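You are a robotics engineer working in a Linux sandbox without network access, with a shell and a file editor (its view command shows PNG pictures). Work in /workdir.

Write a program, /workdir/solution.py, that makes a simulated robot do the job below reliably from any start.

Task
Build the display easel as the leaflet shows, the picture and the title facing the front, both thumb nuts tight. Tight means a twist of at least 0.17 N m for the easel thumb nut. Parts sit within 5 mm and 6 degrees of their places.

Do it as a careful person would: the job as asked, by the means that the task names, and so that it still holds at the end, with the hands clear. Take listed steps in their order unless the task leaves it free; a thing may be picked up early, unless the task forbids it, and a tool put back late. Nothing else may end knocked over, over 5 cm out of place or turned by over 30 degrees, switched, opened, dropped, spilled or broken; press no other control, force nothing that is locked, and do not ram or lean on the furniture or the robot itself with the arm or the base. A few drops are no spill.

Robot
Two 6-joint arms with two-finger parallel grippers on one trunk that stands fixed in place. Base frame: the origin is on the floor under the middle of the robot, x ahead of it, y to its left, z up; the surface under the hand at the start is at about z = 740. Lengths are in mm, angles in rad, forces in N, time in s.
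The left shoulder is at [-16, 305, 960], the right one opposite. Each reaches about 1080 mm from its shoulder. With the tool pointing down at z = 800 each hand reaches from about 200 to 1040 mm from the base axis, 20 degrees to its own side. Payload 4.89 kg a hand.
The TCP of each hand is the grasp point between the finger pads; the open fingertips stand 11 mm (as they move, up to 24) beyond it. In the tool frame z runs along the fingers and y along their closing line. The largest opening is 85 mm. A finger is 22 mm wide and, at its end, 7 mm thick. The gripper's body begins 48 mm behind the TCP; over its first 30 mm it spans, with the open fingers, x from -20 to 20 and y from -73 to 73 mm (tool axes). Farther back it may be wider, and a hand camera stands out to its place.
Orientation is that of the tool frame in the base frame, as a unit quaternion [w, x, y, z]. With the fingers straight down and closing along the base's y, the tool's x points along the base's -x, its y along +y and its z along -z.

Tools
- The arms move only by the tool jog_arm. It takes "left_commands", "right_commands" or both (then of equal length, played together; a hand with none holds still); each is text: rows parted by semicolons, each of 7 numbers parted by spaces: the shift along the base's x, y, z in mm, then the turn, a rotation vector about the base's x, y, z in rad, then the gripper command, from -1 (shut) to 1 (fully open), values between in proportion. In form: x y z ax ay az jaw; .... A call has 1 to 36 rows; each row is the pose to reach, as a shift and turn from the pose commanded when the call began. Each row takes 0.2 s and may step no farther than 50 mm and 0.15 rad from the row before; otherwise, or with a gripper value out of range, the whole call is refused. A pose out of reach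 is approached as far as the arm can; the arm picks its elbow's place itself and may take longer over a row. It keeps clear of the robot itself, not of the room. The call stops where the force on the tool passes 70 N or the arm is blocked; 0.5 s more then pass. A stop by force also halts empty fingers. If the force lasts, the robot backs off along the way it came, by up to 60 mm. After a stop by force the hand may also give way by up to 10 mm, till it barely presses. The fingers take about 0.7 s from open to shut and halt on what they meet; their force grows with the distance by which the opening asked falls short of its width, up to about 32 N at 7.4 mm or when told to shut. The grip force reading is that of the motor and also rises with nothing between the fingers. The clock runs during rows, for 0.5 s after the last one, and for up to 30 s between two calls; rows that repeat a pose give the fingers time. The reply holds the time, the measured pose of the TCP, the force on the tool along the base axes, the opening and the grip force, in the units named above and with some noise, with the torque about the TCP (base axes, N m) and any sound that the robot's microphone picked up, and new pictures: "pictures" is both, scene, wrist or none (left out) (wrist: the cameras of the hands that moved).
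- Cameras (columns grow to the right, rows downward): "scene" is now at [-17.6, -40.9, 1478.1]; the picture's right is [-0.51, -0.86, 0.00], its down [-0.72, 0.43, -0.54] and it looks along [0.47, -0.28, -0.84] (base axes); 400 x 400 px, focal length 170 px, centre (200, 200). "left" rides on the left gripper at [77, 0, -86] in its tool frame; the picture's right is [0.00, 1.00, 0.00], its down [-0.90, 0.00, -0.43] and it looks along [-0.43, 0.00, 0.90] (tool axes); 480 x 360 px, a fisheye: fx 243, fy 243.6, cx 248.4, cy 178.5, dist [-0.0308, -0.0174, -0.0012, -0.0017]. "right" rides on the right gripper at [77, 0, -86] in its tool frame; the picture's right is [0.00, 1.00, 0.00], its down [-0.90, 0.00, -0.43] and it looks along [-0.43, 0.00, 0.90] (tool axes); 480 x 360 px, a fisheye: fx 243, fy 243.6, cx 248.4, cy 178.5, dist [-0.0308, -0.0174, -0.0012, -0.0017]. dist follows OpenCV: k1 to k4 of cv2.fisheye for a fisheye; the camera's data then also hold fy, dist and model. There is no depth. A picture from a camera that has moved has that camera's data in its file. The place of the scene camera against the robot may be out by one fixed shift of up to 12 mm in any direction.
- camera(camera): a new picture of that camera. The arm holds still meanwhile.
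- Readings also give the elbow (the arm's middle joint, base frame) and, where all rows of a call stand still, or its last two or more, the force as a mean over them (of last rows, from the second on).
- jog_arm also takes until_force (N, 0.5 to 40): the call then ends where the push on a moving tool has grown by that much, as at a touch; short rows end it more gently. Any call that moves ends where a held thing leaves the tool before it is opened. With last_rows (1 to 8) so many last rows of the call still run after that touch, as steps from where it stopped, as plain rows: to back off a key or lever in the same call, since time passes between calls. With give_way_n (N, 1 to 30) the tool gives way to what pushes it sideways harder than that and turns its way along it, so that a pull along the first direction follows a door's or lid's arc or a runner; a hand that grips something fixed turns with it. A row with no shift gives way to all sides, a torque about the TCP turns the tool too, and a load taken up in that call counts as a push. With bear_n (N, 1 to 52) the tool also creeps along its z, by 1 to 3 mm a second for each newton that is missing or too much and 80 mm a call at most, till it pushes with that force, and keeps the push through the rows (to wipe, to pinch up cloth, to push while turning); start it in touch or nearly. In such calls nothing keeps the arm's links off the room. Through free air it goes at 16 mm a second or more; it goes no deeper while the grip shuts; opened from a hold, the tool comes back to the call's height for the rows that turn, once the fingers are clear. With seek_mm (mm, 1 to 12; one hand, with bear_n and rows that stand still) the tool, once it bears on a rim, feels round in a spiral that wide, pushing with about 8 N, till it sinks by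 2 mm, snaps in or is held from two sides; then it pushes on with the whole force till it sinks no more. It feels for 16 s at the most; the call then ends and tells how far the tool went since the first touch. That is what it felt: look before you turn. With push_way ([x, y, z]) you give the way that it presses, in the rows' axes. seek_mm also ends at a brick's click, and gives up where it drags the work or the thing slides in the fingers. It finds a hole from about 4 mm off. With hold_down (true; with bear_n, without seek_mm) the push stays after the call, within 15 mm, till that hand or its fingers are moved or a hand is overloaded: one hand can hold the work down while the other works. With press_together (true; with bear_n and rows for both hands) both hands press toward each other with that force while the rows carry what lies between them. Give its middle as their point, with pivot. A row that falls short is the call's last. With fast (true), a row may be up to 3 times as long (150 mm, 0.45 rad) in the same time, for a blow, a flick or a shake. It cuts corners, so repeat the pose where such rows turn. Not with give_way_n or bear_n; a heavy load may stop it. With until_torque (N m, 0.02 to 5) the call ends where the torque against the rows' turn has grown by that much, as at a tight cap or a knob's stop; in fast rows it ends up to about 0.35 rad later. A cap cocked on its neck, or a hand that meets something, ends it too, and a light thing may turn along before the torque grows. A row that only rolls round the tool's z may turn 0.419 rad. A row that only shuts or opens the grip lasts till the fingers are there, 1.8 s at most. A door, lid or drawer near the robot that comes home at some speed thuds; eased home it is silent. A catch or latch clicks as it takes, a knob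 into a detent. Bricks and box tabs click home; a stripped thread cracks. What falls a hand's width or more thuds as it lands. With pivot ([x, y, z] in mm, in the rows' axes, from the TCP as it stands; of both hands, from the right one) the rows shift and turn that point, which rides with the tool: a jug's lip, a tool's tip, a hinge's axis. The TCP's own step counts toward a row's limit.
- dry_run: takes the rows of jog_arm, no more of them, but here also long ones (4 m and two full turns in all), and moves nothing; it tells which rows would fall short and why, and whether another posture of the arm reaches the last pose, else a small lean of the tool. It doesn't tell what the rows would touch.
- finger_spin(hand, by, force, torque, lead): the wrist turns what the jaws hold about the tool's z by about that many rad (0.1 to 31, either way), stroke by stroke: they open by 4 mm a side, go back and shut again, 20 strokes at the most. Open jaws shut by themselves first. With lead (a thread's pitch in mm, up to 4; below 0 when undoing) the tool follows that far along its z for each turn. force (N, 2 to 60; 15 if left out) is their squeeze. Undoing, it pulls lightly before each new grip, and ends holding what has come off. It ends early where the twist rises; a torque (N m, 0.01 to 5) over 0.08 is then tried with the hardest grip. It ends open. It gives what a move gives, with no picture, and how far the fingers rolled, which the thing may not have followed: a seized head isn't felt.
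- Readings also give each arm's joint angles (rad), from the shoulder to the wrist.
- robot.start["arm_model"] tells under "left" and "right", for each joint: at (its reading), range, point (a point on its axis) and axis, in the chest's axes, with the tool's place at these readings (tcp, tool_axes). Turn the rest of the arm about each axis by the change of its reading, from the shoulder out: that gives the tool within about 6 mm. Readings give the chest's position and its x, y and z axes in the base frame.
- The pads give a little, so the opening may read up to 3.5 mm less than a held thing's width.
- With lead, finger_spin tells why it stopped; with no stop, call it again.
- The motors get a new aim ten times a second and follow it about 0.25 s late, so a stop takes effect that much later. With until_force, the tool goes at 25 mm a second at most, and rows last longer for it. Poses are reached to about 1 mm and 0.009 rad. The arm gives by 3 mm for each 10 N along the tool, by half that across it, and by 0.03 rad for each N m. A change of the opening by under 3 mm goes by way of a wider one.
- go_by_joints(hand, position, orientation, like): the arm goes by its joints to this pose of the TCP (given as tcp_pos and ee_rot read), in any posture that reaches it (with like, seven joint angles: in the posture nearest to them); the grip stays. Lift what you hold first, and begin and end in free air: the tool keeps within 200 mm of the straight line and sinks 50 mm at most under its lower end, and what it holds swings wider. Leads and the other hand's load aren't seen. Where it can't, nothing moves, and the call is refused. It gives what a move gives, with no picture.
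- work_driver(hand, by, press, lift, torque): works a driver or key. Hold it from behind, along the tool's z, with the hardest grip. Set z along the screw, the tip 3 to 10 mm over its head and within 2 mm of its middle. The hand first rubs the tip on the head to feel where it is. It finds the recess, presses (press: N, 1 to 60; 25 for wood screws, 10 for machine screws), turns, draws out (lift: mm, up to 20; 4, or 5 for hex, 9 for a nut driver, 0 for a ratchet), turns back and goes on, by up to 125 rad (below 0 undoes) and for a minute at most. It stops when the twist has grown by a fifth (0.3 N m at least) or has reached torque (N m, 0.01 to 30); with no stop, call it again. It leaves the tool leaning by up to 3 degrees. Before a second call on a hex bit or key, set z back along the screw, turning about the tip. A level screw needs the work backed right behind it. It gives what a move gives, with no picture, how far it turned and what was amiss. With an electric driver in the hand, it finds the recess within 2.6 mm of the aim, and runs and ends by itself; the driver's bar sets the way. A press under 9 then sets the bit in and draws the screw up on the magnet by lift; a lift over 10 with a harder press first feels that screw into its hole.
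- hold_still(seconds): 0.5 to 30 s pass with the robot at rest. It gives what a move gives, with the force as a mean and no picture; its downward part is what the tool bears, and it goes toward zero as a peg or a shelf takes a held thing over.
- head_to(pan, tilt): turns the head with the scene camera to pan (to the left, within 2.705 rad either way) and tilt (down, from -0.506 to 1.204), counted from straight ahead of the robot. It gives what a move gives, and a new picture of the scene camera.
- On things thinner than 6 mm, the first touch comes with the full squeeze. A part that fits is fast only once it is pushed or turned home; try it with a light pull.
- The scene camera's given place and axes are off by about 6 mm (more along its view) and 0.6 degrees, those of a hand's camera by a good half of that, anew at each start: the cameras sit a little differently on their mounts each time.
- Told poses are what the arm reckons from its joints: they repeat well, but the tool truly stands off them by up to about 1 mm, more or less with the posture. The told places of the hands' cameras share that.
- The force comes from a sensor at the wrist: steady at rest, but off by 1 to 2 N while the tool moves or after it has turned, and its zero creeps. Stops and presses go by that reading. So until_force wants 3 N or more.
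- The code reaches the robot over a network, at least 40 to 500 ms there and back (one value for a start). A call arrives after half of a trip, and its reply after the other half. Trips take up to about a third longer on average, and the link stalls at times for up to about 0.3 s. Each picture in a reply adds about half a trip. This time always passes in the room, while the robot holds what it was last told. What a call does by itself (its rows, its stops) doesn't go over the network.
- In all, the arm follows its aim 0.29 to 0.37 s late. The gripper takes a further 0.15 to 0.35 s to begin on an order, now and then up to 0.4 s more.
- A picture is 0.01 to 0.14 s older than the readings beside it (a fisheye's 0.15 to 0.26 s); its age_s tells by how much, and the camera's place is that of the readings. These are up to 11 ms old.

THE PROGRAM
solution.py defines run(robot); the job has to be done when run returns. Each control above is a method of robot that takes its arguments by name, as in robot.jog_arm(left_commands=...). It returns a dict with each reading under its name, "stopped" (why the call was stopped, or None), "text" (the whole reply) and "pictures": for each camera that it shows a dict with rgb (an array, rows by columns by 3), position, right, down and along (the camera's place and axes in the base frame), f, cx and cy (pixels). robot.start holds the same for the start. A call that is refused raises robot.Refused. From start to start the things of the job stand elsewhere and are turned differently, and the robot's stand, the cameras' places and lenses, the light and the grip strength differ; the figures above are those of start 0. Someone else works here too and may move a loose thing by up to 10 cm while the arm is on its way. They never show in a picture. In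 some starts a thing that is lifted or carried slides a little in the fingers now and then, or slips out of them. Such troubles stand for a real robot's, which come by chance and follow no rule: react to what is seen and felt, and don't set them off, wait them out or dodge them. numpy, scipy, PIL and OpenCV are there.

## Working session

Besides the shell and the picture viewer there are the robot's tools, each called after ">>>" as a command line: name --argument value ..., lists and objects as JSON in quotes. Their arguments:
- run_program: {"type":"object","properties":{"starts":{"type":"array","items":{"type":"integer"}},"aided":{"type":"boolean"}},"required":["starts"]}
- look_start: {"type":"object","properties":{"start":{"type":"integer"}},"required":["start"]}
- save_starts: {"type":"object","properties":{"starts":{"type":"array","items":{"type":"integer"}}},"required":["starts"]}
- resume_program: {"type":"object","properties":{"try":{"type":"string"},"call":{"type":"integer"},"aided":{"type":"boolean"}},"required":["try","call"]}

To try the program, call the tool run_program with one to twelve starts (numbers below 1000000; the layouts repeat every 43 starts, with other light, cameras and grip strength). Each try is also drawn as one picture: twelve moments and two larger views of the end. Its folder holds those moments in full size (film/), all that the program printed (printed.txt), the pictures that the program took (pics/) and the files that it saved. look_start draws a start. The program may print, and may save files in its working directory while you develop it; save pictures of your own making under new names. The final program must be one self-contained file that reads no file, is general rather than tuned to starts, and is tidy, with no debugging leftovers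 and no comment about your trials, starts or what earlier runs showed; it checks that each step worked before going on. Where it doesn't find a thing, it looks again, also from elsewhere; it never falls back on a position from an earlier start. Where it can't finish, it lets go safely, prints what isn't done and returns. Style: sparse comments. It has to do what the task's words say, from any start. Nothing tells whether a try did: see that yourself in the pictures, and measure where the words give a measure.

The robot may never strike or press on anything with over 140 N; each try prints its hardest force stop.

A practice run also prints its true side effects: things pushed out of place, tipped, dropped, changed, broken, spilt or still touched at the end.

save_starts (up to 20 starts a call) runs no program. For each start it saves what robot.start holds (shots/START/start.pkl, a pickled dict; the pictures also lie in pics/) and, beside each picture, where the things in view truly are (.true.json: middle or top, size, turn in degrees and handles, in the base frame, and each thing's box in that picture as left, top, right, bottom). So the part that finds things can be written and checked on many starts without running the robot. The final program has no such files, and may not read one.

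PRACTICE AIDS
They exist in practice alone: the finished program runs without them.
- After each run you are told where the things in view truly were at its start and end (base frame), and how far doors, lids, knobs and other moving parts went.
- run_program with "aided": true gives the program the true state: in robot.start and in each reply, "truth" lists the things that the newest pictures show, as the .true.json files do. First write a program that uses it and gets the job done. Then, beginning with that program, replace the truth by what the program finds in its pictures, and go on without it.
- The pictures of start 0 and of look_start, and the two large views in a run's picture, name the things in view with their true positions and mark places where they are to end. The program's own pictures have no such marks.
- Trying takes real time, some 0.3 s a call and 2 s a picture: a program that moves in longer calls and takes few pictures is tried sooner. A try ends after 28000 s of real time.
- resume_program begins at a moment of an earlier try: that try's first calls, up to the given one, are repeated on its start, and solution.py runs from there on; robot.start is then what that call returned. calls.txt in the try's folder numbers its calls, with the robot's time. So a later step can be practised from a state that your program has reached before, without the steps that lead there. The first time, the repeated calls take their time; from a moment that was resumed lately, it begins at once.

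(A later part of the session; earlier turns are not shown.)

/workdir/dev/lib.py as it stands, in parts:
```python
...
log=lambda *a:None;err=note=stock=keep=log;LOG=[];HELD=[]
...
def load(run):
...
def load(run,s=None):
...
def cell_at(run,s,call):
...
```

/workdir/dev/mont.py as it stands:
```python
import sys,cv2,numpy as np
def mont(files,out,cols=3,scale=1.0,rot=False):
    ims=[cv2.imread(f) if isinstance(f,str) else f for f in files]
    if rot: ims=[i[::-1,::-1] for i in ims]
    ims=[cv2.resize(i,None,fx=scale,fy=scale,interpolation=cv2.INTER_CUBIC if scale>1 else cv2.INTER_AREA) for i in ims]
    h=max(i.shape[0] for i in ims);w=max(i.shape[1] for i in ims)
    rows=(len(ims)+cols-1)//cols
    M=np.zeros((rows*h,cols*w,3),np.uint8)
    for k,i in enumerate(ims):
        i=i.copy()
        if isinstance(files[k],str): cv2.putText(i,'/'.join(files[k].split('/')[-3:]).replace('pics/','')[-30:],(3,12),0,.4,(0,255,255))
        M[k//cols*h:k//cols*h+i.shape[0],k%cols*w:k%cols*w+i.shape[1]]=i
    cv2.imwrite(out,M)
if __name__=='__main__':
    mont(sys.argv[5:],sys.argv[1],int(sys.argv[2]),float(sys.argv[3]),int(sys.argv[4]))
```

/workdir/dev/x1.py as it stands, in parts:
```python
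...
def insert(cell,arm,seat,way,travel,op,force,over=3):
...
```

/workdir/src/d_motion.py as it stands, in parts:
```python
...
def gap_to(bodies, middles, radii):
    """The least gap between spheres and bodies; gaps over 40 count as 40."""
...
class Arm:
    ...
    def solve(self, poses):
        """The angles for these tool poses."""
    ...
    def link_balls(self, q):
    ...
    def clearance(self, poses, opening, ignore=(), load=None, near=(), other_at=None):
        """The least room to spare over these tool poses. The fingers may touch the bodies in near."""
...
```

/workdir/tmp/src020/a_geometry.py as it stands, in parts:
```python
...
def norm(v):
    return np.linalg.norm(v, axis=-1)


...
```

```bash
cd /workdir; for s in 30 9 41; do echo == $s; grep -E "tw |twist|spun|square" runs/023_start$s/log.txt | cut -c1-170 | awk '/^  tw/{printf "%s ", $2; next}{print}'; done; tail -n 12 tmp/o1; tail -n 12 tmp/o2
```

```text
== 30
 spun #294 r [ 580.9 -392.3  998.8] w 37.6 F [-0.3, 0.6, -2.3] M [-0.15, -0.04, 0.05] fingers rolled: 12.008 strokes: 5
 spun #298 r [ 581.9 -392.4  998.9] w 37.2 F [0.1, 0.6, -2.6] M [-0.18, 0.0, 0.03] fingers rolled: 12.008 strokes: 5
 spun #302 r [ 581.7 -392.5  997.4] w 35.2 F [-0.1, 0.8, -3.0] M [-0.17, -0.03, 0.02] fingers rolled: 12.008 strokes: 5
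 spun #306 r [ 581.9 -391.9 1000.8] w 37.6 F [-0.1, 1.0, -2.4] M [-0.21, -0.01, 0.02] fingers rolled: 1.449 strokes: 3 stopped: the twist at the wrist rose to the torque 
0.07 0.12 0.18 0.24 0.26 zero-0.01  twist 0.263
 spun #343 r [ 584.  -217.5  999.6] w 36.4 F [1.1, -0.8, 0.8] M [0.13, 0.15, -0.02] fingers rolled: 12.008 strokes: 6
 spun #346 r [ 584.1 -217.5  999.1] w 37.2 F [0.4, -0.6, 0.3] M [0.1, 0.05, -0.01] fingers rolled: 12.008 strokes: 6
 spun #349 r [ 583.2 -217.1  997.8] w 37.2 F [1.6, -0.4, 0.1] M [0.06, 0.21, -0.03] fingers rolled: 12.008 strokes: 6
 spun #352 r [ 583.1 -217.8 1000. ] w 37.6 F [0.8, 0.3, -3.2] M [-0.11, 0.11, 0.03] fingers rolled: 1.379 strokes: 3 stopped: the twist at the wrist rose to the torque as
0.27 zero0.01  twist 0.273
 square 2.4 [-0.2 -2.1 -0.1] 0.2 0.89 true[-0.9 -2.9  0.7] y-0 t0
 square 1.3 [-0.2 -0.9 -0. ] 0.2 0.89 true[-0.9 -1.6  0.7] y1 t0
== 9
 spun #262 l [760.6  85.9 998.6] w 36.0 F [-1.8, 0.2, 0.8] M [-0.06, -0.24, 0.03] fingers rolled: 12.008 strokes: 5
 spun #266 l [759.7  85.8 998.4] w 37.2 F [-2.1, 0.2, 1.4] M [-0.08, -0.28, 0.04] fingers rolled: 12.008 strokes: 5
 spun #270 l [760.7  85.5 998.1] w 37.6 F [-1.6, -0.1, 1.1] M [-0.03, -0.21, 0.05] fingers rolled: 12.008 strokes: 5
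 spun #274 l [ 760.4   85.9 1000.3] w 37.2 F [-1.5, 0.0, 1.0] M [-0.03, -0.2, 0.04] fingers rolled: 1.379 strokes: 3 stopped: the twist at the wrist rose to the torque as
0.16 0.18 0.17 0.17 0.14 0.13 0.11 0.07 0.07 0.04 0.03 0.00 0.00 -0.03 -0.09 -0.02 -0.01 0.00 0.07 0.14 0.19 0.25 zero0.00  twist 0.253
 spun #333 r [630.8 205.7 999.8] w 37.6 F [-4.3, 0.6, 1.8] M [-0.16, -0.53, 0.0] fingers rolled: 12.008 strokes: 5
 spun #337 r [631.7 205.6 997.7] w 36.7 F [-4.3, 0.7, 1.7] M [-0.17, -0.55, 0.01] fingers rolled: 12.008 strokes: 5
 spun #341 r [630.8 204.3 998.3] w 37.2 F [-4.5, 0.4, 1.7] M [-0.13, -0.54, 0.0] fingers rolled: 12.008 strokes: 5
 spun #345 r [ 631.9  205.5 1000. ] w 37.2 F [-3.0, -0.2, 1.2] M [-0.01, -0.36, 0.01] fingers rolled: 1.414 strokes: 3 stopped: the twist at the wrist rose to the torque 
0.28 zero0.02  twist 0.277
 square 2.6 [-1.  -1.7 -0.1] 0.4 0.87 true[-1.7 -2.3  1. ] y-0 t0
 square 2.0 [-1.  -1.1 -0.1] 0.4 0.88 true[-0.8 -1.8  1. ] y-0 t0
== 41
 spun #252 l [756.8  72.3 999. ] w 36.8 F [2.9, -2.5, -4.0] M [0.39, 0.42, 0.12] hardest press of base, trunk or arm so far: 41 N fingers rolled: 12.008 strokes: 5
 spun #256 l [757.6  71.7 999.1] w 37.6 F [2.9, -2.5, -4.1] M [0.38, 0.42, 0.13] hardest press of base, trunk or arm so far: 41 N fingers rolled: 12.008 strokes: 5
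 spun #260 l [757.   71.2 999.3] w 36.0 F [2.9, -2.9, -4.4] M [0.45, 0.43, 0.13] hardest press of base, trunk or arm so far: 41 N fingers rolled: 12.008 strokes: 5
 spun #264 l [ 756.3   72.8 1000.6] w 35.2 F [0.3, -0.3, -0.9] M [0.05, 0.06, 0.0] hardest press of base, trunk or arm so far: 41 N fingers rolled: 0.75 strokes: 2 stoppe
0.04 0.03 0.01 -0.08 -0.02 -0.01 0.01 0.08 0.15 0.22 0.25 zero0.01  twist 0.253
 spun #317 r [624.6 188.  999.1] w 34.8 F [-0.3, 2.8, 0.9] M [-0.46, -0.13, 0.23] hardest press of base, trunk or arm so far: 41 N fingers rolled: 12.008 strokes: 5
 spun #321 r [624.4 188.  998.4] w 36.0 F [-0.3, 2.5, 1.4] M [-0.43, -0.14, 0.2] hardest press of base, trunk or arm so far: 41 N fingers rolled: 12.008 strokes: 5
 spun #325 r [ 625.1  187.9 1000.1] w 37.2 F [-0.1, 3.1, 0.8] M [-0.5, -0.09, 0.22] hardest press of base, trunk or arm so far: 41 N fingers rolled: 12.008 strokes: 5
 spun #329 r [ 625.   186.8 1000.9] w 37.2 F [-0.4, 2.2, 0.6] M [-0.35, -0.12, 0.14] hardest press of base, trunk or arm so far: 41 N fingers rolled: 1.396 strokes: 3 sto
-0.01 -0.03 -0.09 -0.04 0.03 0.13 0.22 0.31 zero0.00  twist 0.310
 square 1.7 [-0.8 -0.6 -0.2] 0.6 0.93 true[-0.1 -1.1  0.2] y1 t0
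128 [ledge 90,0 @[176  28]] T:no free way for the ri

129 [ledge 90,0 @[ -42 -241]] T:no free way for the ri

== clamp bar
100:11s 101:8s 102:46s 103:24s 
104 [p bar 180,0 @[229 -92]] t bar T:no free way for the ri FAIL clamp bar
105:7s 106:14s 107:14s 108:13s 109:8s 110:6s 111:12s 112:10s 113:18s 114:21s 115:15s 
116 [p bar 90,0 @[179 -31]] T:no free way for the ri
117:20s 118:11s 119:10s 120:21s 121:10s 122:32s 123:11s 124:14s 125:15s 126:13s 
127 r bar [p bar 180,0 @[251  -9]] t bar T:no free way for the le FAIL clamp bar
128:21s 129:19s 117 rrail [ rail 90,0 @[159 -45]] trail T:the left arm cannot ge T:no free way for the le T:the left arm cannot ge T:no free way for the le FAIL head rail
118:10s 119:10s 120:11s 121:11s 122:12s 123:7s 124:30s 125:50s 126:17s 127:18s 128:12s 129:21s 
== washer
100:15s 101:20s 102:40s 103:3s 104:11s 105:23s 106:13s 107:13s 108:13s 109:10s 110:9s 111:9s 112:12s 113:20s 114:3s 115:11s 116:27s 117:7s 118:15s 119:12s 120:9s 121:11s 122:11s 123:11s 124:11s 125:6s 126:12s 127:3s 128:12s 129:15s 
== thumb nut
100:11s 101:18s 102:67s 
103 T:no free way for the ri T:there is no way to tak [b nut 90,0 @[ 120 -138]]
104:21s 105:26s 106:19s 107:11s 108:15s 109:18s 110:9s 111:14s 112:14s 113:22s 114:20s 115:16s 116:21s 117:107s 118:15s 119:20s 120:16s 121:15s 122:17s 123:16s 124:20s 125:19s 126:25s 127:23s 128:11s 129:19s 
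== title block
100:15s 101:15s 102:47s 
103 T:no free way for the ri T:there is no way to tak [block 130,0 @[  -8 -115]]
104:10s 105:13s 106:12s 107:12s 108:13s 109:13s 110:9s 111:11s 112:12s 113:17s 114:14s 115:14s 116:22s 117:83s 118:14s 119:14s 120:13s 121:12s 122:15s 123:13s 124:11s 125:19s 126:16s 127:19s 128:13s 129:17s 
```

```bash
cd /workdir; head -n 60 runs/023_start41/log.txt | cut -c1-200; echo; grep -E "TROUBLE|SLID|SLIP|STOP|FORCED|fallen|turn_over|missed|stock" runs/023_start10/log.txt | cut -c1-200 | head -40
```

```text
cwd /workdir/runs/023_start41
stock (15, 'MISS', [], 'FALSE', [])
stock (15, 'MISS', [], 'FALSE', [])
== -2 plinth call 6 t 18.2
confirm #7 plinth [ 0.2  0.  -0. ] 0.95 340 q 0.75/152 0.55/84 true[-0.7  0.3  0.2] y0 t0
== -1 small parts call 7 t 37.7
rearrange washer left carry [ 106.  -106.1    0.1] [ 0. -0. -0.]
confirm #8 washer [ 0.3  0.3 -0. ] 0.96 32 q 0.82/16 true[-0.8 -0.4  0.1] y73 t0
TROUBLE the fingers met something on the way to the washer #15
rearrange washer left carry [ 106.  -106.1    0.1] [ 0.  0. -0.]
confirm #16 washer [-0.5 -1.1 -0. ] 0.93 32 q 0.83/17 true[-0.5  0.1  0.1] y73 t0
TROUBLE the fingers met something on the way to the washer #23
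rearrange washer left carry [ 106.  -106.1    0.1] [ 0.  0. -0.]
confirm #24 washer [-0.6 -1.3 -0. ] 0.97 32 q 0.87/18 true[-1.   0.   0.1] y73 t0
 shut #28 l [727.5 204.5 765.2] w 22.0 F [0.3, 0.0, 0.4] M [0.0, 0.03, 0.0]
 down #32 l [834.6  99.3 765.4] w 22.0 F [0.0, -0.1, 0.4] M [0.02, -0.01, 0.0] stopped in row 17 (left hand): touch
== 0 right post call 34 t 90.8
confirm #36 post [ 0.   0.3 -0. ] 1.00 178 q 0.97/133 0.81/83 true[-0.4  0.2 -0.9] y-1 t90
 shut #39 r [498.6 191.6 768.4] w 16.0 F [-0.1, -0.6, -0.3] M [0.08, 0.0, -0.02]
 plinth [19.2 12.1 -0. ] -0.90 0.99 151 true[1.1 0.7 0.3] y0 t0
TROUBLE the plinth is not where it was #42
site 0.92 592 true[0.1 0.2 0.2] y-0 t0
 plinth [-0.7 -0.1 -0. ] 0.01 1.00 125 true[0.8 0.4 0.2] y-0 t0
 plinth [-0.7 -0.3 -0. ] -0.01 0.98 274 true[0.8 0.6 0.2] y-0 t0
 dab [0. 0.] miss [0.4 0. ] stop -0.9 -0.9 [ 0.9 -0.2 -0.9] True true[ 0.7  0.7 -1.5] y-0 t0
 plinth [-0.6 -0.3 -0.1] 0.05 0.86 337 true[0.7 0.5 0.3] y-0 t0
 seen #56 [ 0.6  0.3 -0.9] [ 0.1 -0.1  0.2] max -0.8 0.92 325 true[ 0.6  0.5 -1.4] y-0 t0
== 1 left post call 56 t 166.7
confirm #58 post [-0.   0.3  0.1] 0.96 206 q 0.93/153 0.80/93 true[-0.1  0.3 -0.8] y0 t90
 shut #62 r [479.2 255.5 767.8] w 16.0 F [0.1, 0.1, -0.3] M [-0.04, 0.04, -0.01]
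 plinth [-0.3 -0.9 -0. ] -0.08 1.00 77 true[0.3 1.2 0.2] y0 t0
 plinth [-0.3 -1.2 -0. ] -0.16 1.00 158 true[0.4 1.5 0.2] y0 t0
 dab [0. 0.] miss [-0.1 -0.1] stop -0.8 -0.8 [-0.3 -0.5 -0.8] True true[-0.3  0.3 -0.5] y0 t0
 plinth [ 0.  -0.9 -0.1] 0.07 0.80 239 true[0.  1.1 0.3] y-0 t0
 seen #71 [-0.2 -0.2 -0.7] [ 0.6  0.1 -0.3] max -0.6 0.90 342 true[ 0.1  1.  -1.5] y-0 t0
== 2 right peg call 71 t 206.9
confirm #72 peg [-0.5  0.2 -0.1] 0.73 75 q 0.67/28 true[-0.3  0.3  0.1] y-0 t0
 shut #78 r [434.8  87.6 767.5] w 20.0 F [-0.1, 0.0, 0.1] M [-0.01, -0.01, 0.0]
 plinth [-0.3 -0.3 -0.1] 0.04 0.65 283 true[0.4 0.6 0.3] y-0 t0
 guide [ 0.3 -0. ] 0.94 71 true[-0.   0.6 -1.5] y-0 t0
 plinth [-0.5 -0.3 -0.2] 0.14 0.66 579 true[0.6 0.5 0.4] y-0 t0
 guide [ 0.4 -0. ] 0.92 135 true[ 0.1  0.4 -1.4] y-0 t0
 dab [0. 0.] miss [-0.4 -0.5] stop -1.0 -1.0 [-0.3  1.  -0.6] False true[ 0.6  1.3 -0.1] y-0 t1
 plinth [-0.6 -0.  -0.1] 0.08 0.81 476 true[0.7 0.3 0.3] y-0 t0
 seen #89 [ 0.8 -0.4 -1.6] [ 1.3 -0.   0.2] max 0.6 0.90 79 true[ 1.  -0.3 -1.2] y-0 t3
== 3 left peg call 89 t 249.1
confirm #90 peg [-0.5  1.4  0. ] 0.83 74 q 0.77/35 true[ 0.7 -1.2  0. ] y0 t0
 shut #94 r [494.9 -49.7 768.1] w 20.0 F [0.1, 0.4, 0.3] M [-0.07, 0.02, 0.02]
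 plinth [ 0.3 -0.6 -0.1] 0.00 0.51 290 true[-0.2  0.8  0.4] y-0 t0
 guide [-0.4 -0. ] 0.80 69 true[ 0.3  0.5 -1.4] y-0 t0
 plinth [ 0.1 -0.4 -0.3] -0.04 0.58 591 true[-0.1  0.6  0.5] y0 t0
 guide [-0.4 -0. ] 0.89 133 true[ 0.4  0.3 -1.2] y0 t0
 dab [0. 0.] miss [-0.3 -0.2] stop -1.2 -1.2 [-0.   1.2  0.1] False true[0.2 0.5 1. ] y0 t1
 plinth [-0.1 -0.1 -0.3] -0.09 0.83 476 true[0.2 0.3 0.6] y0 t0
 seen #104 [ 0.1 -1.1 -1.5] [ 0.9 -0.1 -0. ] max 1.2 0.85 77 true[ 0.7 -0.7 -0.9] y0 t3
== 4 ledge call 104 t 286.7
confirm #106 ledge [-1.6  0.7 -0.2] 1.00 321 q 0.89/190 true[ 0.9 -0.4  0.5] y0 t0
 shut #109 r [730.5 -37.4 763.5] w 44.0 F [-0.3, -0.6, 0.7] M [0.1, -0.06, -0.01]
 plinth [-0.2 -1.8 -0. ] 0.12 1.00 46 true[0.3 2.1 0.2] y-0 t0
 plinth [-0.2 -1.8 -0. ] 0.11 1.00 46 true[0.3 2.1 0.2] y-0 t0

stock (14, 'MISS', ['washer'], 'FALSE', [])
stock (13, 'MISS', ['washer', 'washer'], 'FALSE', [])
FORCED peg [312.1 110.1 888.7]
TROUBLE the peg slipped out of the fingers #47
fallen peg [544.1  67.5 744.9] [-0. -0.  1.] 0.69 true[0.3 0.3 0.1] y0 t0
fallen peg [788.4 420.3 750. ] [-1.  0. -0.] 0.38 true[  5.   32.1 427.5] y6 t0
stock (15, 'MISS', [], 'FALSE', [('peg', array([788.4, 420.3, 750. ]))])
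fallen peg [544.   67.7 744.9] [-0.  0.  1.] 0.71 true[0.3 0.2 0.1] y-0 t0
fallen peg [755.3 392.2 745. ] [-0. -0.  1.] 0.40 true[-147.7  357.7   -0. ] y-68 t0
stock (15, 'MISS', [], 'FALSE', [('picture block', array([472.5, 319.8, 749. ])), ('peg', array([755.3, 392.2, 745. ]))])
FORCED peg [564.9  48.7 843.8]
TROUBLE the peg slipped out of the fingers #85
fallen peg [554.1  71.7 744.7] [-0.  0.  1.] 0.62 true[0.2 0.3 0.3] y0 t0
stock (14, 'MISS', [], 'FALSE', [])
fallen peg [554.1  71.7 744.7] [-0.  0.  1.] 0.62 true[0.2 0.3 0.3] y0 t0
fallen peg [1156.7   47.9  763. ] [-0.  1.  0.] 0.41 true[-591.6  -18.  -117.8] y48 t0
stock (15, 'MISS', [], 'FALSE', [('peg', array([1156.7,   47.9,  763. ]))])
fallen peg [554.1  71.9 744.9] [-0.  0.  1.] 0.62 true[0.  0.1 0.1] y0 t0
fallen peg [1156.7   47.9  763. ] [-0.  1.  0.] 0.41 true[-591.6  -18.  -117.8] y48 t0
stock (15, 'MISS', [], 'FALSE', [('thumb nut', array([ 541.4, -129.9,  746.7])), ('peg', array([1156.7,   47.9,  763. ]))])
fallen peg [556.3  69.4 744.9] [-0.  0.  1.] 0.64 true[0.2 0.6 0.1] y1 t0
fallen peg [727.9 449.9 750. ] [-1.  0.  0.] 0.32 true[   5.   -88.4 -407.6] y-41 t0
stock (14, 'MISS', ['washer'], 'FALSE', [('peg', array([727.9, 449.9, 750. ]))])
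fallen peg [555.8  70.1 745.1] [-0. -0.  1.] 0.66 true[ 0.1 -0.2 -0.1] y0 t0
fallen peg [1095.2  116.9  750. ] [-1. -0.  0.] 0.26 true[   5.   121.5 -527.4] y43 t0
stock (15, 'MISS', [], 'FALSE', [('thumb nut', array([ 541.2, -129.7,  746.9])), ('peg', array([1095.2,  116.9,  750. ]))])
TROUBLE the peg is not as it was #124
fallen peg [556.2  69.4 744.8] [-0.  0.  1.] 0.62 true[0.3 0.6 0.2] y-0 t0
stock (14, 'MISS', [], 'FALSE', [])
fallen peg [556.2  69.4 744.8] [-0.  0.  1.] 0.62 true[0.3 0.6 0.2] y-0 t0
stock (14, 'MISS', [], 'FALSE', [])
fallen peg [556.2  69.9 745.1] [-0.  0.  1.] 0.65 true[-0.   0.2 -0.1] y-0 t0
stock (14, 'MISS', [], 'FALSE', [('thumb nut', array([ 541.4, -129.9,  746.8]))])
fallen peg [560.   54.4 744.9] [-0.  0.  1.] 0.70 true[0.4 0.4 0.1] y0 t0
fallen peg [1090.1  113.7  750. ] [-1. -0.  0.] 0.29 true[   5.   375.8 -378.5] y-3 t0
stock (15, 'MISS', [], 'FALSE', [('peg', array([1090.1,  113.7,  750. ]))])
fallen peg [559.4  54.9 745. ] [-0. -0.  1.] 0.68 true[ 0.5 -0.3  0. ] y-0 t0
fallen peg [1090.1  113.7  750. ] [-1. -0.  0.] 0.29 true[   5.   375.8 -378.5] y-3 t0
stock (15, 'MISS', [], 'FALSE', [('thumb nut', array([ 541.2, -129.8,  746.8])), ('peg', array([1090.1,  113.7,  750. ]))])
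TROUBLE the peg is not as it was #162
```

```bash
cd /workdir/dev; cat calls.py; cat lib.py; grep -l "hardest press" ../runs/*/log.txt; python3 - <<'E'
import pickle
st,L,S,H=pickle.load(open('../runs/023_start41/log.pkl','rb'))
last=None
for i,(n,k,r) in enumerate(L):
    h=[l for l in r['text'].split('\n') if 'hardest' in l]
    if h!=last: print(i+1,n,h,list(k)); last=h
E
```

```text
from lib import *
L,V,S,H=load(int(sys.argv[1]),int(sys.argv[2]))
for k in eval(sys.argv[3]):
    n,kw,r=L[k-1];h='left' if 'left_commands' in kw or kw.get('hand')=='left' else 'right'
    rows=kw.get(h+'_commands','').split(';')
    print(k,n[:4],h[0],len(rows),np.array(rows[-1].split(),float).round(1),{a:b for a,b in kw.items() if 'comm' not in a and a!='pictures'},r[h+'_tcp_pos'],r[h+'_ft_force'],r[h+'_grip_width'],(r['stopped'] or '')[:70])
import glob,sys,pickle,os
sys.path.insert(0,'/workdir/dev')
for _f in sorted(glob.glob('/workdir/src/[a-y]_*.py')): exec(compile(open(_f).read(),_f,'exec'))
from mont import mont
log=lambda *a:None;err=note=stock=keep=log;LOG=[];HELD=[]
np.set_printoptions(suppress=True,precision=2,linewidth=160)
NAMES={'weighted easel plinth':PLINTH,'easel post':POST,'tusk peg':PEG,'thick washer':WASHER,'wide picture ledge':LEDGE,'display picture':PICTURE,'clamp bar':CLAMP,'head rail':RAIL,'sloped title block':TITLE,'easel thumb nut':NUT,'grooved picture block':STAND}
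def draw(view,bodies,k=3,others=(),crop=None,mask=False):
    im=(255*(view.data['rgb'][...,::-1]/255.)**.75).astype(np.uint8)
    if mask: im[~view.clear,0]=160
    im=cv2.resize(im,None,fx=k,fy=k,interpolation=cv2.INTER_CUBIC);U=[]
    for b in bodies:
        o=Outline(b,view,list(others)+list(bodies))
        for u in o.uv:
            x,y=((u+.5)*k).astype(int); im[y:y+(2 if k>2 else 1),x:x+(2 if k>2 else 1)]=(0,255,0)
        U.append(o.uv)
    if crop and len(U[0]):
        c=np.clip((U[0].mean(0)*k).astype(int),crop,[im.shape[1]-crop,im.shape[0]-crop]); im=im[c[1]-crop:c[1]+crop,c[0]-crop:c[0]+crop]
    return im
def start(s): return pickle.load(open(f'/workdir/shots/{s}/start.pkl','rb'))
def backproject(view,uv):
    d=view.data;x=(uv[0]-d['cx'])/d['f'];y=(uv[1]-d['cy'])/d['fy'];r=np.hypot(x,y);t=r;k=d['dist']
    for _ in range(20): t=r/(1+k[0]*t**2+k[1]*t**4+k[2]*t**6+k[3]*t**8)
    return view.eye[:3,:3]@np.array([x/r*np.sin(t),y/r*np.sin(t),np.cos(t)])
def tcp(r,h):
    q=r[h+'_ee_rot'];return pose(r[h+'_tcp_pos'],Rotation.from_quat(q[1:]+q[:1]).as_rotvec())
def load(run):
    st,L=pickle.load(open(glob.glob(f'/workdir/runs/{run:03d}_*/log.pkl')[0],'rb'))[:2]
    cams={h:Camera(MOUNT) for h in('right','left')};V={}
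    for k,r in enumerate([st]+[l[2] for l in L]):
        for h in cams:
            if h in (r.get('pictures') or {}):
                v=View(r['pictures'][h],cams[h],r[h+'_grip_width']);v.tool[:3,3]=r[h+'_tcp_pos'];v.hand=h;v.reply=r;V[k if k else h]=v
    if 'left' in V and 'right' in V:
        for h in cams: calibrate(cams[h],[V[h]])
        find_table([View(st['pictures']['scene'],Camera(np.eye(4))),V['right'],V['left']])
        for h in cams: calibrate(cams[h],[v for v in list(V.values())[:8] if v.hand==h and v.opening>84])
    return st,L,V
def load(run,s=None):
    st,L,S,H=pickle.load(open(glob.glob(f'/workdir/runs/{run:03d}_start{"*" if s is None else s}/log.pkl')[0],'rb'))
    cams={h:Camera(MOUNT) for h in('right','left')};V={}
    for c,a in zip(cams.values(),list(S.values())[0]['arms']): c.mount,c.gain=a[2:]
    for k,r in enumerate([st]+[l[2] for l in L]):
        for h in cams:
            if h in (r.get('pictures') or {}) and h+'_tcp_pos' in r:
                v=View(r['pictures'][h],cams[h],r[h+'_grip_width']);v.tool[:3,3]=r[h+'_tcp_pos'];v.hand=h;v.reply=r;V[k if k else h]=v
    return L,V,S,H
BY={x.name:x for x in NAMES.values()}
def cell_at(run,s,call):
    st,L,S,H=pickle.load(open(f'/workdir/runs/{run:03d}_start{s}/log.pkl','rb'))
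    class R:
        start=st
        class Refused(Exception): pass
    c=Cell(R);x=[v for v in S.values() if v['call']<=call][-1];c.reading=L[call-1][2]
    c.furnish(Body(TABLE,x['table']),Body(LEAFLET,x['leaflet']))
    c.loose=[Body(BY[n],T) for n,T in x['loose']];c.built=[Body(BY[n],T) for n,T in x['built']];c.plinth=c.built[0];c.site=x['site']
    for a,v in zip(c.arms,x['arms']): a.aim,a.jaw,a.camera.mount,a.camera.gain=v;a.aim=a.tool
    return c
../runs/023_start41/log.txt
1 jog_arm [] ['left_commands', 'pictures']
208 jog_arm ['hardest press of base, trunk or arm so far: 41 N'] ['left_commands', 'until_force']
```

```bash
cd /workdir/dev; python3 calls.py 23 41 'range(7,36)' | cut -c1-220; python3 calls.py 23 41 'range(204,214)' | cut -c1-220; grep -n "#20[5-9]\|#21[0-2]\|== " ../runs/023_start41/log.txt | cut -c1-160
```

```text
7 jog_ l 13 [ 284.8 -104.9  -95.2    0.     0.     0.     1. ] {} [673.4, 138.5, 878.8] [-1.5, 1.0, 2.0] 85.2 
8 jog_ l 13 [ 55.4  68.2 -59.2  -0.    0.   -1.   -0. ] {} [728.3, 207.0, 819.9] [0.1, -0.5, -0.2] 42.4 
9 jog_ l 6 [  0.3   0.3 -44.    0.   -0.   -0.   -0. ] {} [727.3, 202.1, 789.5] [-10.2, -9.1, 28.6] 46.0 
10 jog_ l 2 [  1.6   4.9 -13.1   0.   -0.    0.   -0. ] {} [731.3, 212.8, 764.2] [1.6, 1.9, 2.3] 43.6 
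11 jog_ l 2 [-2.5 -6.  11.6 -0.   0.  -0.  -0. ] {} [728.3, 207.9, 773.2] [2.2, 4.9, -1.8] 42.4 
12 jog_ l 2 [ 0.4 -1.   2.5 -0.   0.  -0.  -0. ] {} [728.6, 206.4, 775.4] [2.6, 4.2, -2.4] 42.4 
13 jog_ l 4 [  0.   0. -11.   0.   0.   0.  -0.] {'until_force': 6} [729.2, 206.9, 773.5] [3.5, 2.9, -0.8] 42.4 stopped in row 3 (left hand): the force on the tool changed by as much
14 jog_ l 3 [ 0.  0.  0.  0. -0. -0. -0.] {} [728.9, 206.4, 774.0] [0.7, 4.8, 0.8] 42.4 
15 jog_ l 6 [-0.4 -0.2 32.5  0.   0.  -0.  -0. ] {} [727.7, 204.8, 807.8] [0.0, -0.3, 0.1] 42.8 
16 jog_ l 4 [ 0.  0. 14. -0. -0. -0. -0.] {} [727.3, 204.7, 821.4] [0.3, -0.4, -0.3] 42.8 
17 jog_ l 6 [ -0.5  -1.1 -44.   -0.   -0.   -0.   -0. ] {} [727.7, 203.5, 786.3] [-5.1, 1.3, 19.7] 43.6 
18 jog_ l 2 [  0.6   2.2 -10.    0.   -0.    0.   -0. ] {} [728.4, 204.8, 785.9] [-8.1, 1.2, 38.4] 44.0 
19 jog_ l 2 [-0.   1.2 -9.5  0.  -0.   0.  -0. ] {} [728.8, 207.1, 762.2] [0.9, 0.6, 9.5] 43.6 
20 jog_ l 2 [-0.6 -1.7 13.4 -0.   0.  -0.  -0. ] {} [726.9, 205.2, 771.1] [0.2, -0.2, 0.4] 42.4 
21 jog_ l 4 [  0.   0. -11.  -0.  -0.  -0.  -0.] {'until_force': 6} [726.8, 205.4, 762.9] [0.2, -0.2, 0.6] 42.4 stopped in row 4 (left hand): the force on the tool changed by as much
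22 jog_ l 3 [ 0.  0.  0. -0. -0. -0. -0.] {} [726.8, 205.4, 762.9] [0.0, 0.0, 0.1] 42.4 
23 jog_ l 6 [ 1.5  0.2 43.1  0.  -0.  -0.  -0. ] {} [728.5, 205.8, 806.1] [0.1, -0.5, -0.1] 42.4 
24 jog_ l 4 [ 0.  0. 14.  0. -0. -0. -0.] {} [728.7, 205.0, 819.7] [-0.3, -0.1, -0.5] 42.4 
25 jog_ l 6 [ -0.6  -1.3 -44.    0.   -0.   -0.   -0. ] {} [728.8, 203.8, 775.5] [0.0, 0.0, 0.5] 42.4 
26 jog_ l 2 [-0.9  0.4  0.4  0.  -0.  -0.  -0. ] {} [727.6, 204.6, 775.9] [0.0, -0.2, 0.2] 42.4 
27 jog_ l 4 [  0.   0. -11.  -0.  -0.   0.  -0.] {'until_force': 6} [727.6, 204.5, 765.3] [0.1, -0.2, 0.2] 42.4 
28 jog_ l 3 [ 0.  0.  0. -0. -0.  0. -1.] {} [727.5, 204.5, 765.2] [0.3, 0.0, 0.4] 22.0 
29 jog_ l 8 [ 0.  0. 35. -0. -0.  0. -1.] {} [727.6, 204.7, 800.6] [-0.2, 0.1, -0.7] 22.0 
30 jog_ l 10 [ 107.3 -105.1   -0.1   -0.     0.     0.    -1. ] {} [834.7, 99.7, 800.3] [-0.1, 0.4, -0.4] 22.0 
31 jog_ l 5 [  0.  -0. -13.   0.   0.  -0.  -1.] {} [834.5, 99.5, 787.0] [0.2, 0.2, 0.1] 22.0 
32 jog_ l 17 [  0.    0.  -24.5  -0.    0.   -0.   -1. ] {'until_force': 5} [834.6, 99.3, 765.4] [0.0, -0.1, 0.4] 22.0 stopped in row 17 (left hand): the force on the tool changed by as muc
33 jog_ l 3 [ 0.  0.  0. -0. -0. -0. -0.] {} [834.6, 99.3, 765.4] [0.1, -0.3, -0.1] 41.6 
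34 jog_ l 7 [ 0.  0. 55. -0. -0. -0. -0.] {} [834.4, 99.1, 820.4] [0.0, -0.3, -0.7] 41.6 
35 jog_ l 22 [-496.2  348.9  448.4    0.    -0.     0.9   -0. ] {} [338.4, 448.1, 1268.7] [-0.7, 1.3, 1.5] 41.6 
204 jog_ l 8 [ 0.  0. 35.  0.  0.  0. -1.] {} [833.2, 99.8, 802.2] [-0.3, -0.2, -1.0] 22.0 
205 jog_ l 13 [-152.5 -183.8   54.1   -0.    -0.     0.    -1. ] {} [681.3, -83.8, 855.9] [0.0, 0.0, -0.2] 22.0 
206 jog_ l 12 [ 27.7  60.4 -54.3   0.    0.   -0.   -1. ] {} [708.4, -23.5, 802.0] [-0.4, -0.5, -0.4] 22.0 
207 jog_ l 5 [ -0.   0. -13.   0.   0.   0.  -1.] {} [708.1, -23.6, 788.7] [-0.5, -0.3, 0.0] 22.0 
208 jog_ l 17 [  0.    0.  -24.5  -0.    0.   -0.   -1. ] {'until_force': 5} [711.1, -25.3, 773.1] [-0.2, 0.4, -0.4] 22.0 
209 jog_ l 3 [ 0.  0.  0.  0.  0. -0. -0.] {} [711.0, -25.1, 772.7] [0.2, -0.1, -0.1] 42.8 
210 jog_ l 7 [ 0.  0. 55.  0.  0. -0. -0.] {} [708.5, -24.0, 819.1] [0.5, 0.3, -0.6] 42.8 
211 jog_ l 12 [-52.1 297.9 336.2  -0.   -0.1   0.3  -0. ] {} [656.1, 273.5, 1155.2] [-0.5, 0.5, 0.5] 42.8 
212 jog_ l 11 [-320.7  175.6  104.5    0.1   -0.1    0.5   -0. ] {} [335.3, 449.8, 1259.3] [-1.3, 1.4, 1.0] 42.8 
213 jog_ r 12 [ 278.   273.1 -208.5    0.    -0.     0.9   -0. ] {} [604.2, -228.4, 1060.0] [-0.1, -1.0, 0.0] 42.4 
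4:== -2 plinth call 6 t 18.2
6:== -1 small parts call 7 t 37.7
17:== 0 right post call 34 t 90.8
28:== 1 left post call 56 t 166.7
36:== 2 right peg call 71 t 206.9
46:== 3 left peg call 89 t 249.1
56:== 4 ledge call 104 t 286.7
64:== 5 picture call 118 t 336.7
74:== 6 clamp bar call 135 t 383.8
88:== 7 head rail call 161 t 464.4
100:== 8 right washer call 183 t 528.7
110:== 9 left washer call 199 t 573.9
114: down #208 l [711.1 -25.3 773.1] w 22.0 F [-0.2, 0.4, -0.4] M [-0.05, -0.02, 0.0] the left forearm leant on something, up to 41 N hardest press of base, tru
124:== 10 right thumb nut call 228 t 681.9
152:== 11 left thumb nut call 284 t 938.4
179:== 12 top of the frame call 346 t 1205.6
182:== 13 title block call 348 t 1210.7
190:== 14 end call 360 t 1240.8
```

```bash
cd /workdir/dev; sed -n 108,124p ../runs/023_start41/log.txt | cut -c1-250; cat > ../tmp/a.py <<'E'
import sys;sys.path.insert(0,'/workdir/dev')
from lib import *
L,V,S,H=load(23,41)
for k in (7,8,16,24,28,203,204,205,206):
    for t in L[k-1][2].get('truth') or []:
        if 'plinth' in t['name']: print(k,t['centre'],t['yaw'])
c=cell_at(23,41,208);a=c.arms[1];r=c.reading
print(r['text'])
print(a.solve(a.tool),a.tool)
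m,rad=a.link_balls(a.solve(a.tool))
print(np.array([gap_to(c.built,m[:,i:i+1],rad[i:i+1]) for i in range(len(rad))]))
print(np.array([gap_to(c.fixed+c.loose,m[:,i:i+1],rad[i:i+1]) for i in range(len(rad))]))
print(m[0][-18:])
print(a.clearance(a.tool,40,near=[c.table]))
E
python3 ../tmp/a.py; ls ../runs/023_start41/film
```

```text
 plinth [-0.1  0.7  0. ] -0.20 0.86 116 true[ 0.1 -0.5  0.2] y0 t0
 seen #199 [ 0.  -0.2  0.3] [-0.2 -0.1  0. ] max 0.3 0.95 39 true[ 0.  -0.1  0.2] y-43 t0
== 9 left washer call 199 t 573.9
rearrange washer left carry [-123.8 -123.7   -0. ] [ 0.  0. -0.]
confirm #200 washer [ 0.4 -0.1 -0. ] 0.97 32 q 0.87/18 true[-1.  -0.1  0. ] y73 t0
 shut #203 l [833.2  99.8 766.8] w 22.0 F [-0.3, 0.0, 0.0] M [-0.01, -0.05, 0.0]
 down #208 l [711.1 -25.3 773.1] w 22.0 F [-0.2, 0.4, -0.4] M [-0.05, -0.02, 0.0] the left forearm leant on something, up to 41 N hardest press of base, trunk or arm so far: 41 N
confirm #214 washer [ 1.3 -1.2 -0. ] 0.96 34 q 0.88/20 true[-0.2  0.4  0. ] y71 t0
 shut #218 r [711.5 -25.6 765. ] w 21.6 F [0.1, 0.1, -0.2] M [-0.01, 0.01, 0.02] hardest press of base, trunk or arm so far: 41 N
 plinth [-0.1  0.4 -0. ] -0.01 0.55 87 true[ 0.1 -0.1  0.2] y-0 t0
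 guide [ 0.1 -2.2] 0.93 164 true[0.6 0.1 0.2] y-0 t0
 plinth [-0.1  0.2 -0. ] 0.08 0.76 205 true[0.1 0.  0.2] y-0 t0
 guide [ 1. -2.] 0.92 334 true[-0.3  0.1  0.3] y-0 t0
 dab [0. 0.] miss [0.4 0.3] stop 0.3 0.4 [-0.1  0.5  0.4] True true[-0.4  0.9  0.2] y-78 t1
 plinth [ 0.3  0.5 -0. ] -0.11 0.87 117 true[-0.2 -0.3  0.2] y0 t0
 seen #228 [ 0.4 -1.3  0.3] [-0.   0.1 -0. ] max 0.3 0.93 42 true[ 0.5 -1.4  0.2] y-78 t0
== 10 right thumb nut call 228 t 681.9
7 [661.0, 127.0, 755.0] -40.0
8 [691.0, 132.0, 755.0] -42.0
16 [687.0, 127.0, 755.0] -41.0
24 [685.0, 123.0, 755.0] -41.0
28 [685.0, 123.0, 755.0] -41.0
203 [685.0, 123.0, 755.0] -41.0
204 [685.0, 123.0, 755.0] -41.0
205 [685.0, 123.0, 755.0] -41.0
206 [685.0, 123.0, 755.0] -41.0
time_s: 629.7
left_tcp_pos: [711.1, -25.3, 773.1]
left_ee_rot: [-0.097, 0.128, 0.987, 0.012]
left_ft_force: [-0.2, 0.4, -0.4]
left_moment: [-0.05, -0.02, 0.0]
left_grip_width: 22.0
left_grasp_force: 41.8
left_joint angles: [0.419, 1.025, 0.0, 0.942, 1.773, 1.538, 0.157]
left_elbow: [389.0, 265.9, 1181.1]
right_tcp_pos: [325.8, -502.3, 1268.8]
right_ee_rot: [0.004, 0.389, 0.921, 0.003]
right_ft_force: [0.5, 0.2, -0.3]
right_moment: [-0.02, 0.07, 0.0]
right_grip_width: 85.2
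right_grasp_force: 0.1
right_joint angles: [-0.808, -0.508, 0.0, 1.604, 1.101, 1.562, -0.009]
right_elbow: [-77.9, -265.8, 1332.1]
left joints allow a turn about the tool's z of: [3.142, -2.793]
the left forearm leant on something, up to 41 N
chest position: [-0.8, -0.0, 959.9]
chest axes: [[1.0, 0.0, 0.0009], [0.0, 1.0, 0.0001], [-0.0009, -0.0001, 1.0]]
head pan, tilt: [0.267, 0.88]
hardest press of base, trunk or arm so far: 41 N
[[-0.42  1.02  0.95  0.19  1.54 -0.16]] [[ -0.95   0.25  -0.19 711.1 ]
 [  0.25   0.97   0.05 -25.3 ]
 [  0.19  -0.    -0.98 773.1 ]
 [  0.     0.     0.     1.  ]]
[40.   40.   40.   40.   40.   40.   40.   40.   40.   40.   40.   40.   40.   40.   40.   40.   40.   40.   40.   40.   40.   40.   40.   40.   40.   40.
 38.73 21.88 23.82 22.07 38.99 40.   40.   40.   40.   40.  ]
[-44.   33.5  40.   40.   40.   40.   40.   40.   40.   40.   40.   40.   40.   40.   40.   40.   40.   40.   40.   40.   40.   40.   40.   40.   40.   40.
  40.   40.   40.   40.   40.   40.   40.   40.   40.   40. ]
[[ 388.56  266.03 1181.33]
 [ 425.24  249.69 1164.48]
 [ 461.93  233.34 1147.63]
 [ 498.62  216.99 1130.78]
 [ 535.3   200.64 1113.93]
 [ 571.99  184.3  1097.07]
 [ 608.68  167.95 1080.22]
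 [ 645.36  151.6  1063.37]
 [ 682.05  135.26 1046.52]
 [ 718.74  118.91 1029.67]
 [ 726.88  137.18 1029.67]
 [ 707.88   94.55 1029.67]
 [ 688.89   51.92 1029.67]
 [ 669.89    9.3  1029.67]
 [ 656.29    7.7  1031.97]
 [ 692.74   -8.55 1024.17]
 [ 729.2   -24.79 1016.36]
 [ 765.65  -41.04 1008.56]]
8.536254953978684
00_0s.png
01_51s.png
02_87s.png
03_131s.png
04_188s.png
05_266s.png
06_413s.png
07_571s.png
08_784s.png
09_935s.png
10_1109s.png
11_1248s.png
```

```bash
cd /workdir; cp solution.py tmp/sol023.py; cat > solution.py <<'E'
import pickle
def run(robot):
    r=[robot.head_to(pan=0.2,tilt=0.7)]
    r.append(robot.camera(camera='left'))
    r.append(robot.camera(camera='right'))
    import numpy as np
    from scipy.spatial.transform import Rotation as R
    for eye in ([470,-40,1040],[420,80,1000]):
        z=np.array([715,125,985.])-eye;z/=np.linalg.norm(z)
        y=np.cross(z,[0,0,1.]);y/=np.linalg.norm(y);x=np.cross(y,z)
        M=np.column_stack([x,y,z])@R.from_rotvec([0,0.2,0]).as_matrix()
        q=R.from_matrix(M).as_quat()
        try:
            robot.go_by_joints(hand='right',position=eye,orientation=[q[3],*q[:3]])
            r.append(robot.camera(camera='right'))
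        except Exception as e: print(e)
        break
    pickle.dump(r,open('r.pkl','wb'))
    print(r[0]['text'][-400:])
E
```

```text
(no output)
```

>>> resume_program --try "023_start41" --call 208 --aided true

```text
start 41: the program ran to its end; ended at 637 s after 5 calls; force stops 0; side effects: de washer1 is still touched; de head is still touched; picture: runs/024_start41/film.png
truly, at the start (base frame, mm): weighted easel plinth middle [661.0, 127.0, 755.0], turned -40.0 degrees; easel post middle [503.0, 197.0, 748.0], turned -44.0 degrees; tusk peg middle [460.0, 78.0, 745.0], turned -112.0 degrees; thick washer middle [616.0, -128.0, 743.0], turned -178.0 degrees; easel post middle [489.0, 264.0, 748.0], turned -50.0 degrees; tusk peg middle [488.0, -26.0, 745.0], turned 18.0 degrees; thick washer middle [728.0, 207.0, 743.0], turned 28.0 degrees; wide picture ledge middle [749.0, -22.0, 748.0], turned 41.0 degrees; display picture middle [491.0, 408.0, 796.0], turned 66.0 degrees; clamp bar middle [839.0, -31.0, 748.0], turned 45.0 degrees; head rail middle [921.0, -60.0, 746.0], turned 42.0 degrees; sloped title block middle [530.0, 90.0, 750.0], turned -55.0 degrees; easel thumb nut middle [565.0, -35.0, 747.0], turned 80.0 degrees; easel thumb nut middle [644.0, 5.0, 747.0], turned 62.0 degrees; easel leaflet middle [824.0, 308.0, 873.0], turned -45.0 degrees; grooved picture block middle [491.0, 408.0, 749.0], turned 66.0 degrees
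truly, at the end (base frame, mm): weighted easel plinth middle [685.0, 123.0, 755.0], turned -41.0 degrees; easel post middle [757.0, 72.0, 864.0], turned -41.0 degrees; tusk peg middle [756.0, 70.0, 797.0], turned -41.0 degrees; easel post middle [624.0, 187.0, 864.0], turned -41.0 degrees; tusk peg middle [622.0, 185.0, 797.0], turned -41.0 degrees; thick washer middle [713.0, -25.0, 750.0], turned 28.0 degrees; wide picture ledge middle [690.0, 130.0, 810.0], turned 139.0 degrees; display picture middle [689.0, 130.0, 862.0], turned -41.0 degrees; clamp bar middle [689.0, 129.0, 914.0], turned -41.0 degrees; head rail middle [690.0, 129.0, 962.0], turned -41.0 degrees; sloped title block middle [530.0, 90.0, 750.0], turned -55.0 degrees; easel thumb nut middle [565.0, -35.0, 747.0], turned 80.0 degrees; easel thumb nut middle [644.0, 5.0, 747.0], turned 62.0 degrees; easel leaflet middle [824.0, 308.0, 873.0], turned -45.0 degrees
, 0.0]
right_grip_width: 85.2
right_grasp_force: 0.1
right_joint angles: [-0.808, -0.508, 0.0, 1.604, 1.101, 1.562, -0.009]
right_elbow: [-78.0, -265.8, 1331.9]
the left forearm leant on something, up to 41 N
chest position: [-1.0, -0.2, 960.0]
chest axes: [[1.0, 0.0, 0.0009], [0.0, 1.0, 0.0002], [-0.0009, -0.0002, 1.0]]
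head pan, tilt: [0.199, 0.7]
hardest press of base, trunk or arm so far: 41 N
```

```bash
cd /workdir; ls runs/024_start41 runs/024_start41/pics runs/024_start41/film
```

```text
runs/024_start41:
calls.txt
film
film.png
pics
printed.txt
r.pkl
solution.py

runs/024_start41/film:
00_0s.png
01_38s.png
02_69s.png
03_96s.png
04_124s.png
05_160s.png
06_211s.png
07_266s.png
08_332s.png
09_413s.png
10_541s.png
11_637s.png

runs/024_start41/pics:
255_scene.json
255_scene.png
256_left.json
256_left.png
257_right.json
257_right.png
259_right.json
259_right.png
```

View /workdir/runs/024_start41/film.png

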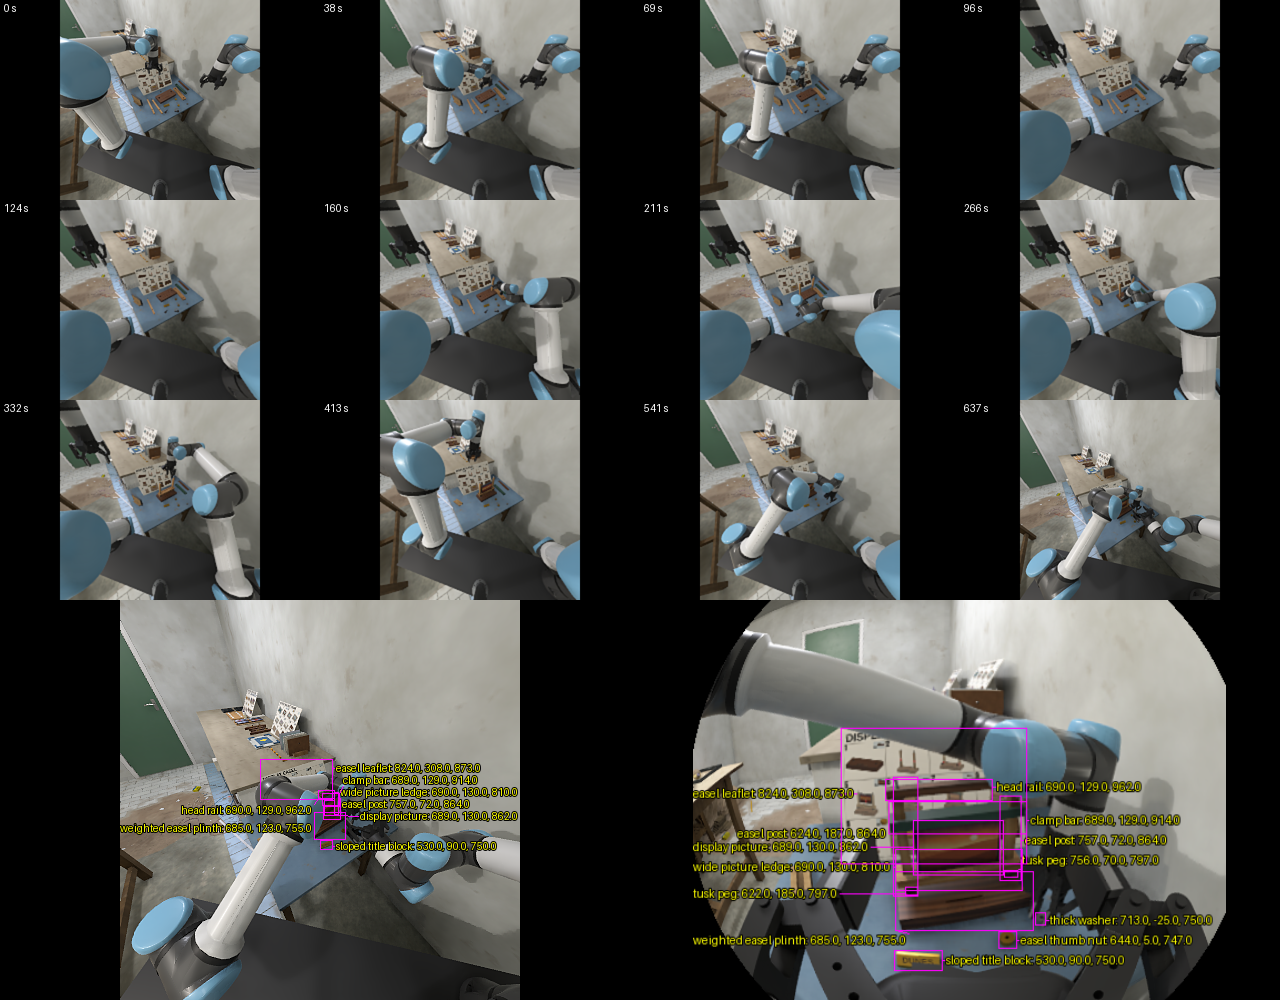

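```bash
cd /workdir/dev; sed -n 1,110p ../src/c_vision.py
```

```text
# ---------------------------------------------------------------- seeing

MOUNT = frame((76.9, 0, -85.6), Y, (-0.4301, 0, 0.9028))
BLUE = np.array([0.43, 0.57, 0.70])
# Shadows only scale the table's colour, so steps along it count less than steps across it.
CHANNELS = frame((0, 0, 0), X, BLUE)[:3, :3] * [1.6, 1.6, 0.6]


def tip_reach(opening):
    """How far the fingertips stand beyond the TCP."""
    return np.sqrt(57.5 ** 2 - (opening / 2 - 5.6) ** 2) - 33


def gripper_knee(opening):
    """Where the outer linkage of a finger bends, as the tool's y and z."""
    angle = 0.68 - 0.8 * opening / 85.2
    return 30.6 + 31.7 * np.cos(angle), -83.5 + 31.7 * np.sin(angle)


class Body:
    """A shape at a pose: in the base frame or, while it is held, in the tool frame."""

    def __init__(self, shape, T, held=False):
        self.shape, self.T, self.held = shape, T, held
        self.match = self.seen = self.quality = 0.0

    def place(self, view):
        return view.tool @ self.T if self.held else self.T

    @property
    def middle(self):
        return put(self.T, self.shape.middle)


class Camera:
    def __init__(self, mount):
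        self.told = self.mount = mount
        self.gain = np.ones(3)


class View:
    """One picture, with the tool pose and the opening that it was taken at."""

    def __init__(self, data, camera, opening=None):
        self.data, self.camera, self.opening = data, camera, opening
        self.tool = frame(data["position"], data["right"], data["along"]) @ inv(camera.told)
        self.height, self.width = data["rgb"].shape[:2]
        self._slopes = self._gaps = self._clear = None

    @property
    def eye(self):
        return self.tool @ self.camera.mount

    @property
    def colours(self):
        return (self.data["rgb"] * self.camera.gain).astype(np.float32)

    def project(self, points):
        eye, d = self.eye, self.data
        x, y, z = np.moveaxis((points - eye[:3, 3]) @ eye[:3, :3], -1, 0)
        if d.get("model") == "fisheye":
            r = np.sqrt(x * x + y * y) + 1e-9
            t = np.minimum(np.arctan2(r, z), 1.45)
            k, t2 = d["dist"], t * t
            scale = t * (1 + t2 * (k[0] + t2 * (k[1] + t2 * (k[2] + t2 * k[3])))) / r
        else:
            scale = 1 / np.maximum(z, 1.0)
        return np.stack([d["cx"] + d["f"] * x * scale, d["cy"] + d.get("fy", d["f"]) * y * scale], -1) - 0.5

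    def pixels(self, uv):
        return (np.clip(uv[..., 1] + 0.5, 0, self.height - 1).astype(np.intp),
                np.clip(uv[..., 0] + 0.5, 0, self.width - 1).astype(np.intp))

    @property
    def clear(self):
        """The pixels that show neither the rim of the lens nor the gripper."""
        if self._clear is None:
            mask = np.zeros((self.height, self.width), np.uint8)
            mask[3:-3, 3:-3] = 1
            if self.data.get("model") == "fisheye":
                rows, columns = np.indices(mask.shape)
                mask[np.hypot(columns - self.data["cx"], rows - self.data["cy"]) > self.data["f"]] = 0
            if self.opening is not None:
                for solid in gripper_solids(self.opening):
                    between = solid[:, None] + (solid - solid[:, None]) * np.array([0, .25, .5])[:, None, None, None]
                    uv = self.project(put(self.tool, between.reshape(-1, 3)))
                    cv2.fillConvexPoly(mask, cv2.convexHull(np.round(uv).astype(np.int32)), 0)
                mask = cv2.erode(mask, np.ones((5, 5), np.uint8))
            self._clear = mask > 0
        return self._clear

    @property
    def slopes(self):
        if self._slopes is None:
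            image = cv2.GaussianBlur(self.colours @ CHANNELS.astype(np.float32), (0, 0), 0.7)
            light = cv2.blur(cv2.blur(image[..., 2], (41, 41)), (41, 41))[..., None] + 40
            self.glow = np.sqrt(image[..., 2] + 1)
            self._slopes = [cv2.Sobel(image, -1, i, 1 - i, scale=1 / 8) / light for i in (1, 0)]
            strength = np.sqrt(sum((s * s).sum(2) for s in self._slopes))
            self.faint = max(0.012, 3.2 * np.percentile(strength[self.clear], 30))
        return self._slopes

    @property
    def gaps(self):
        """For each of eight directions, the distance to the nearest edge that faces that way."""
        if self._gaps is None:
            gx, gy = self.slopes
            xx, yy, xy = (gx * gx).sum(2), (gy * gy).sum(2), (gx * gy).sum(2)
            angle, size = 0.5 * np.arctan2(2 * xy, xx - yy), np.minimum(np.sqrt(xx + yy) / self.faint, 300) * 100
```

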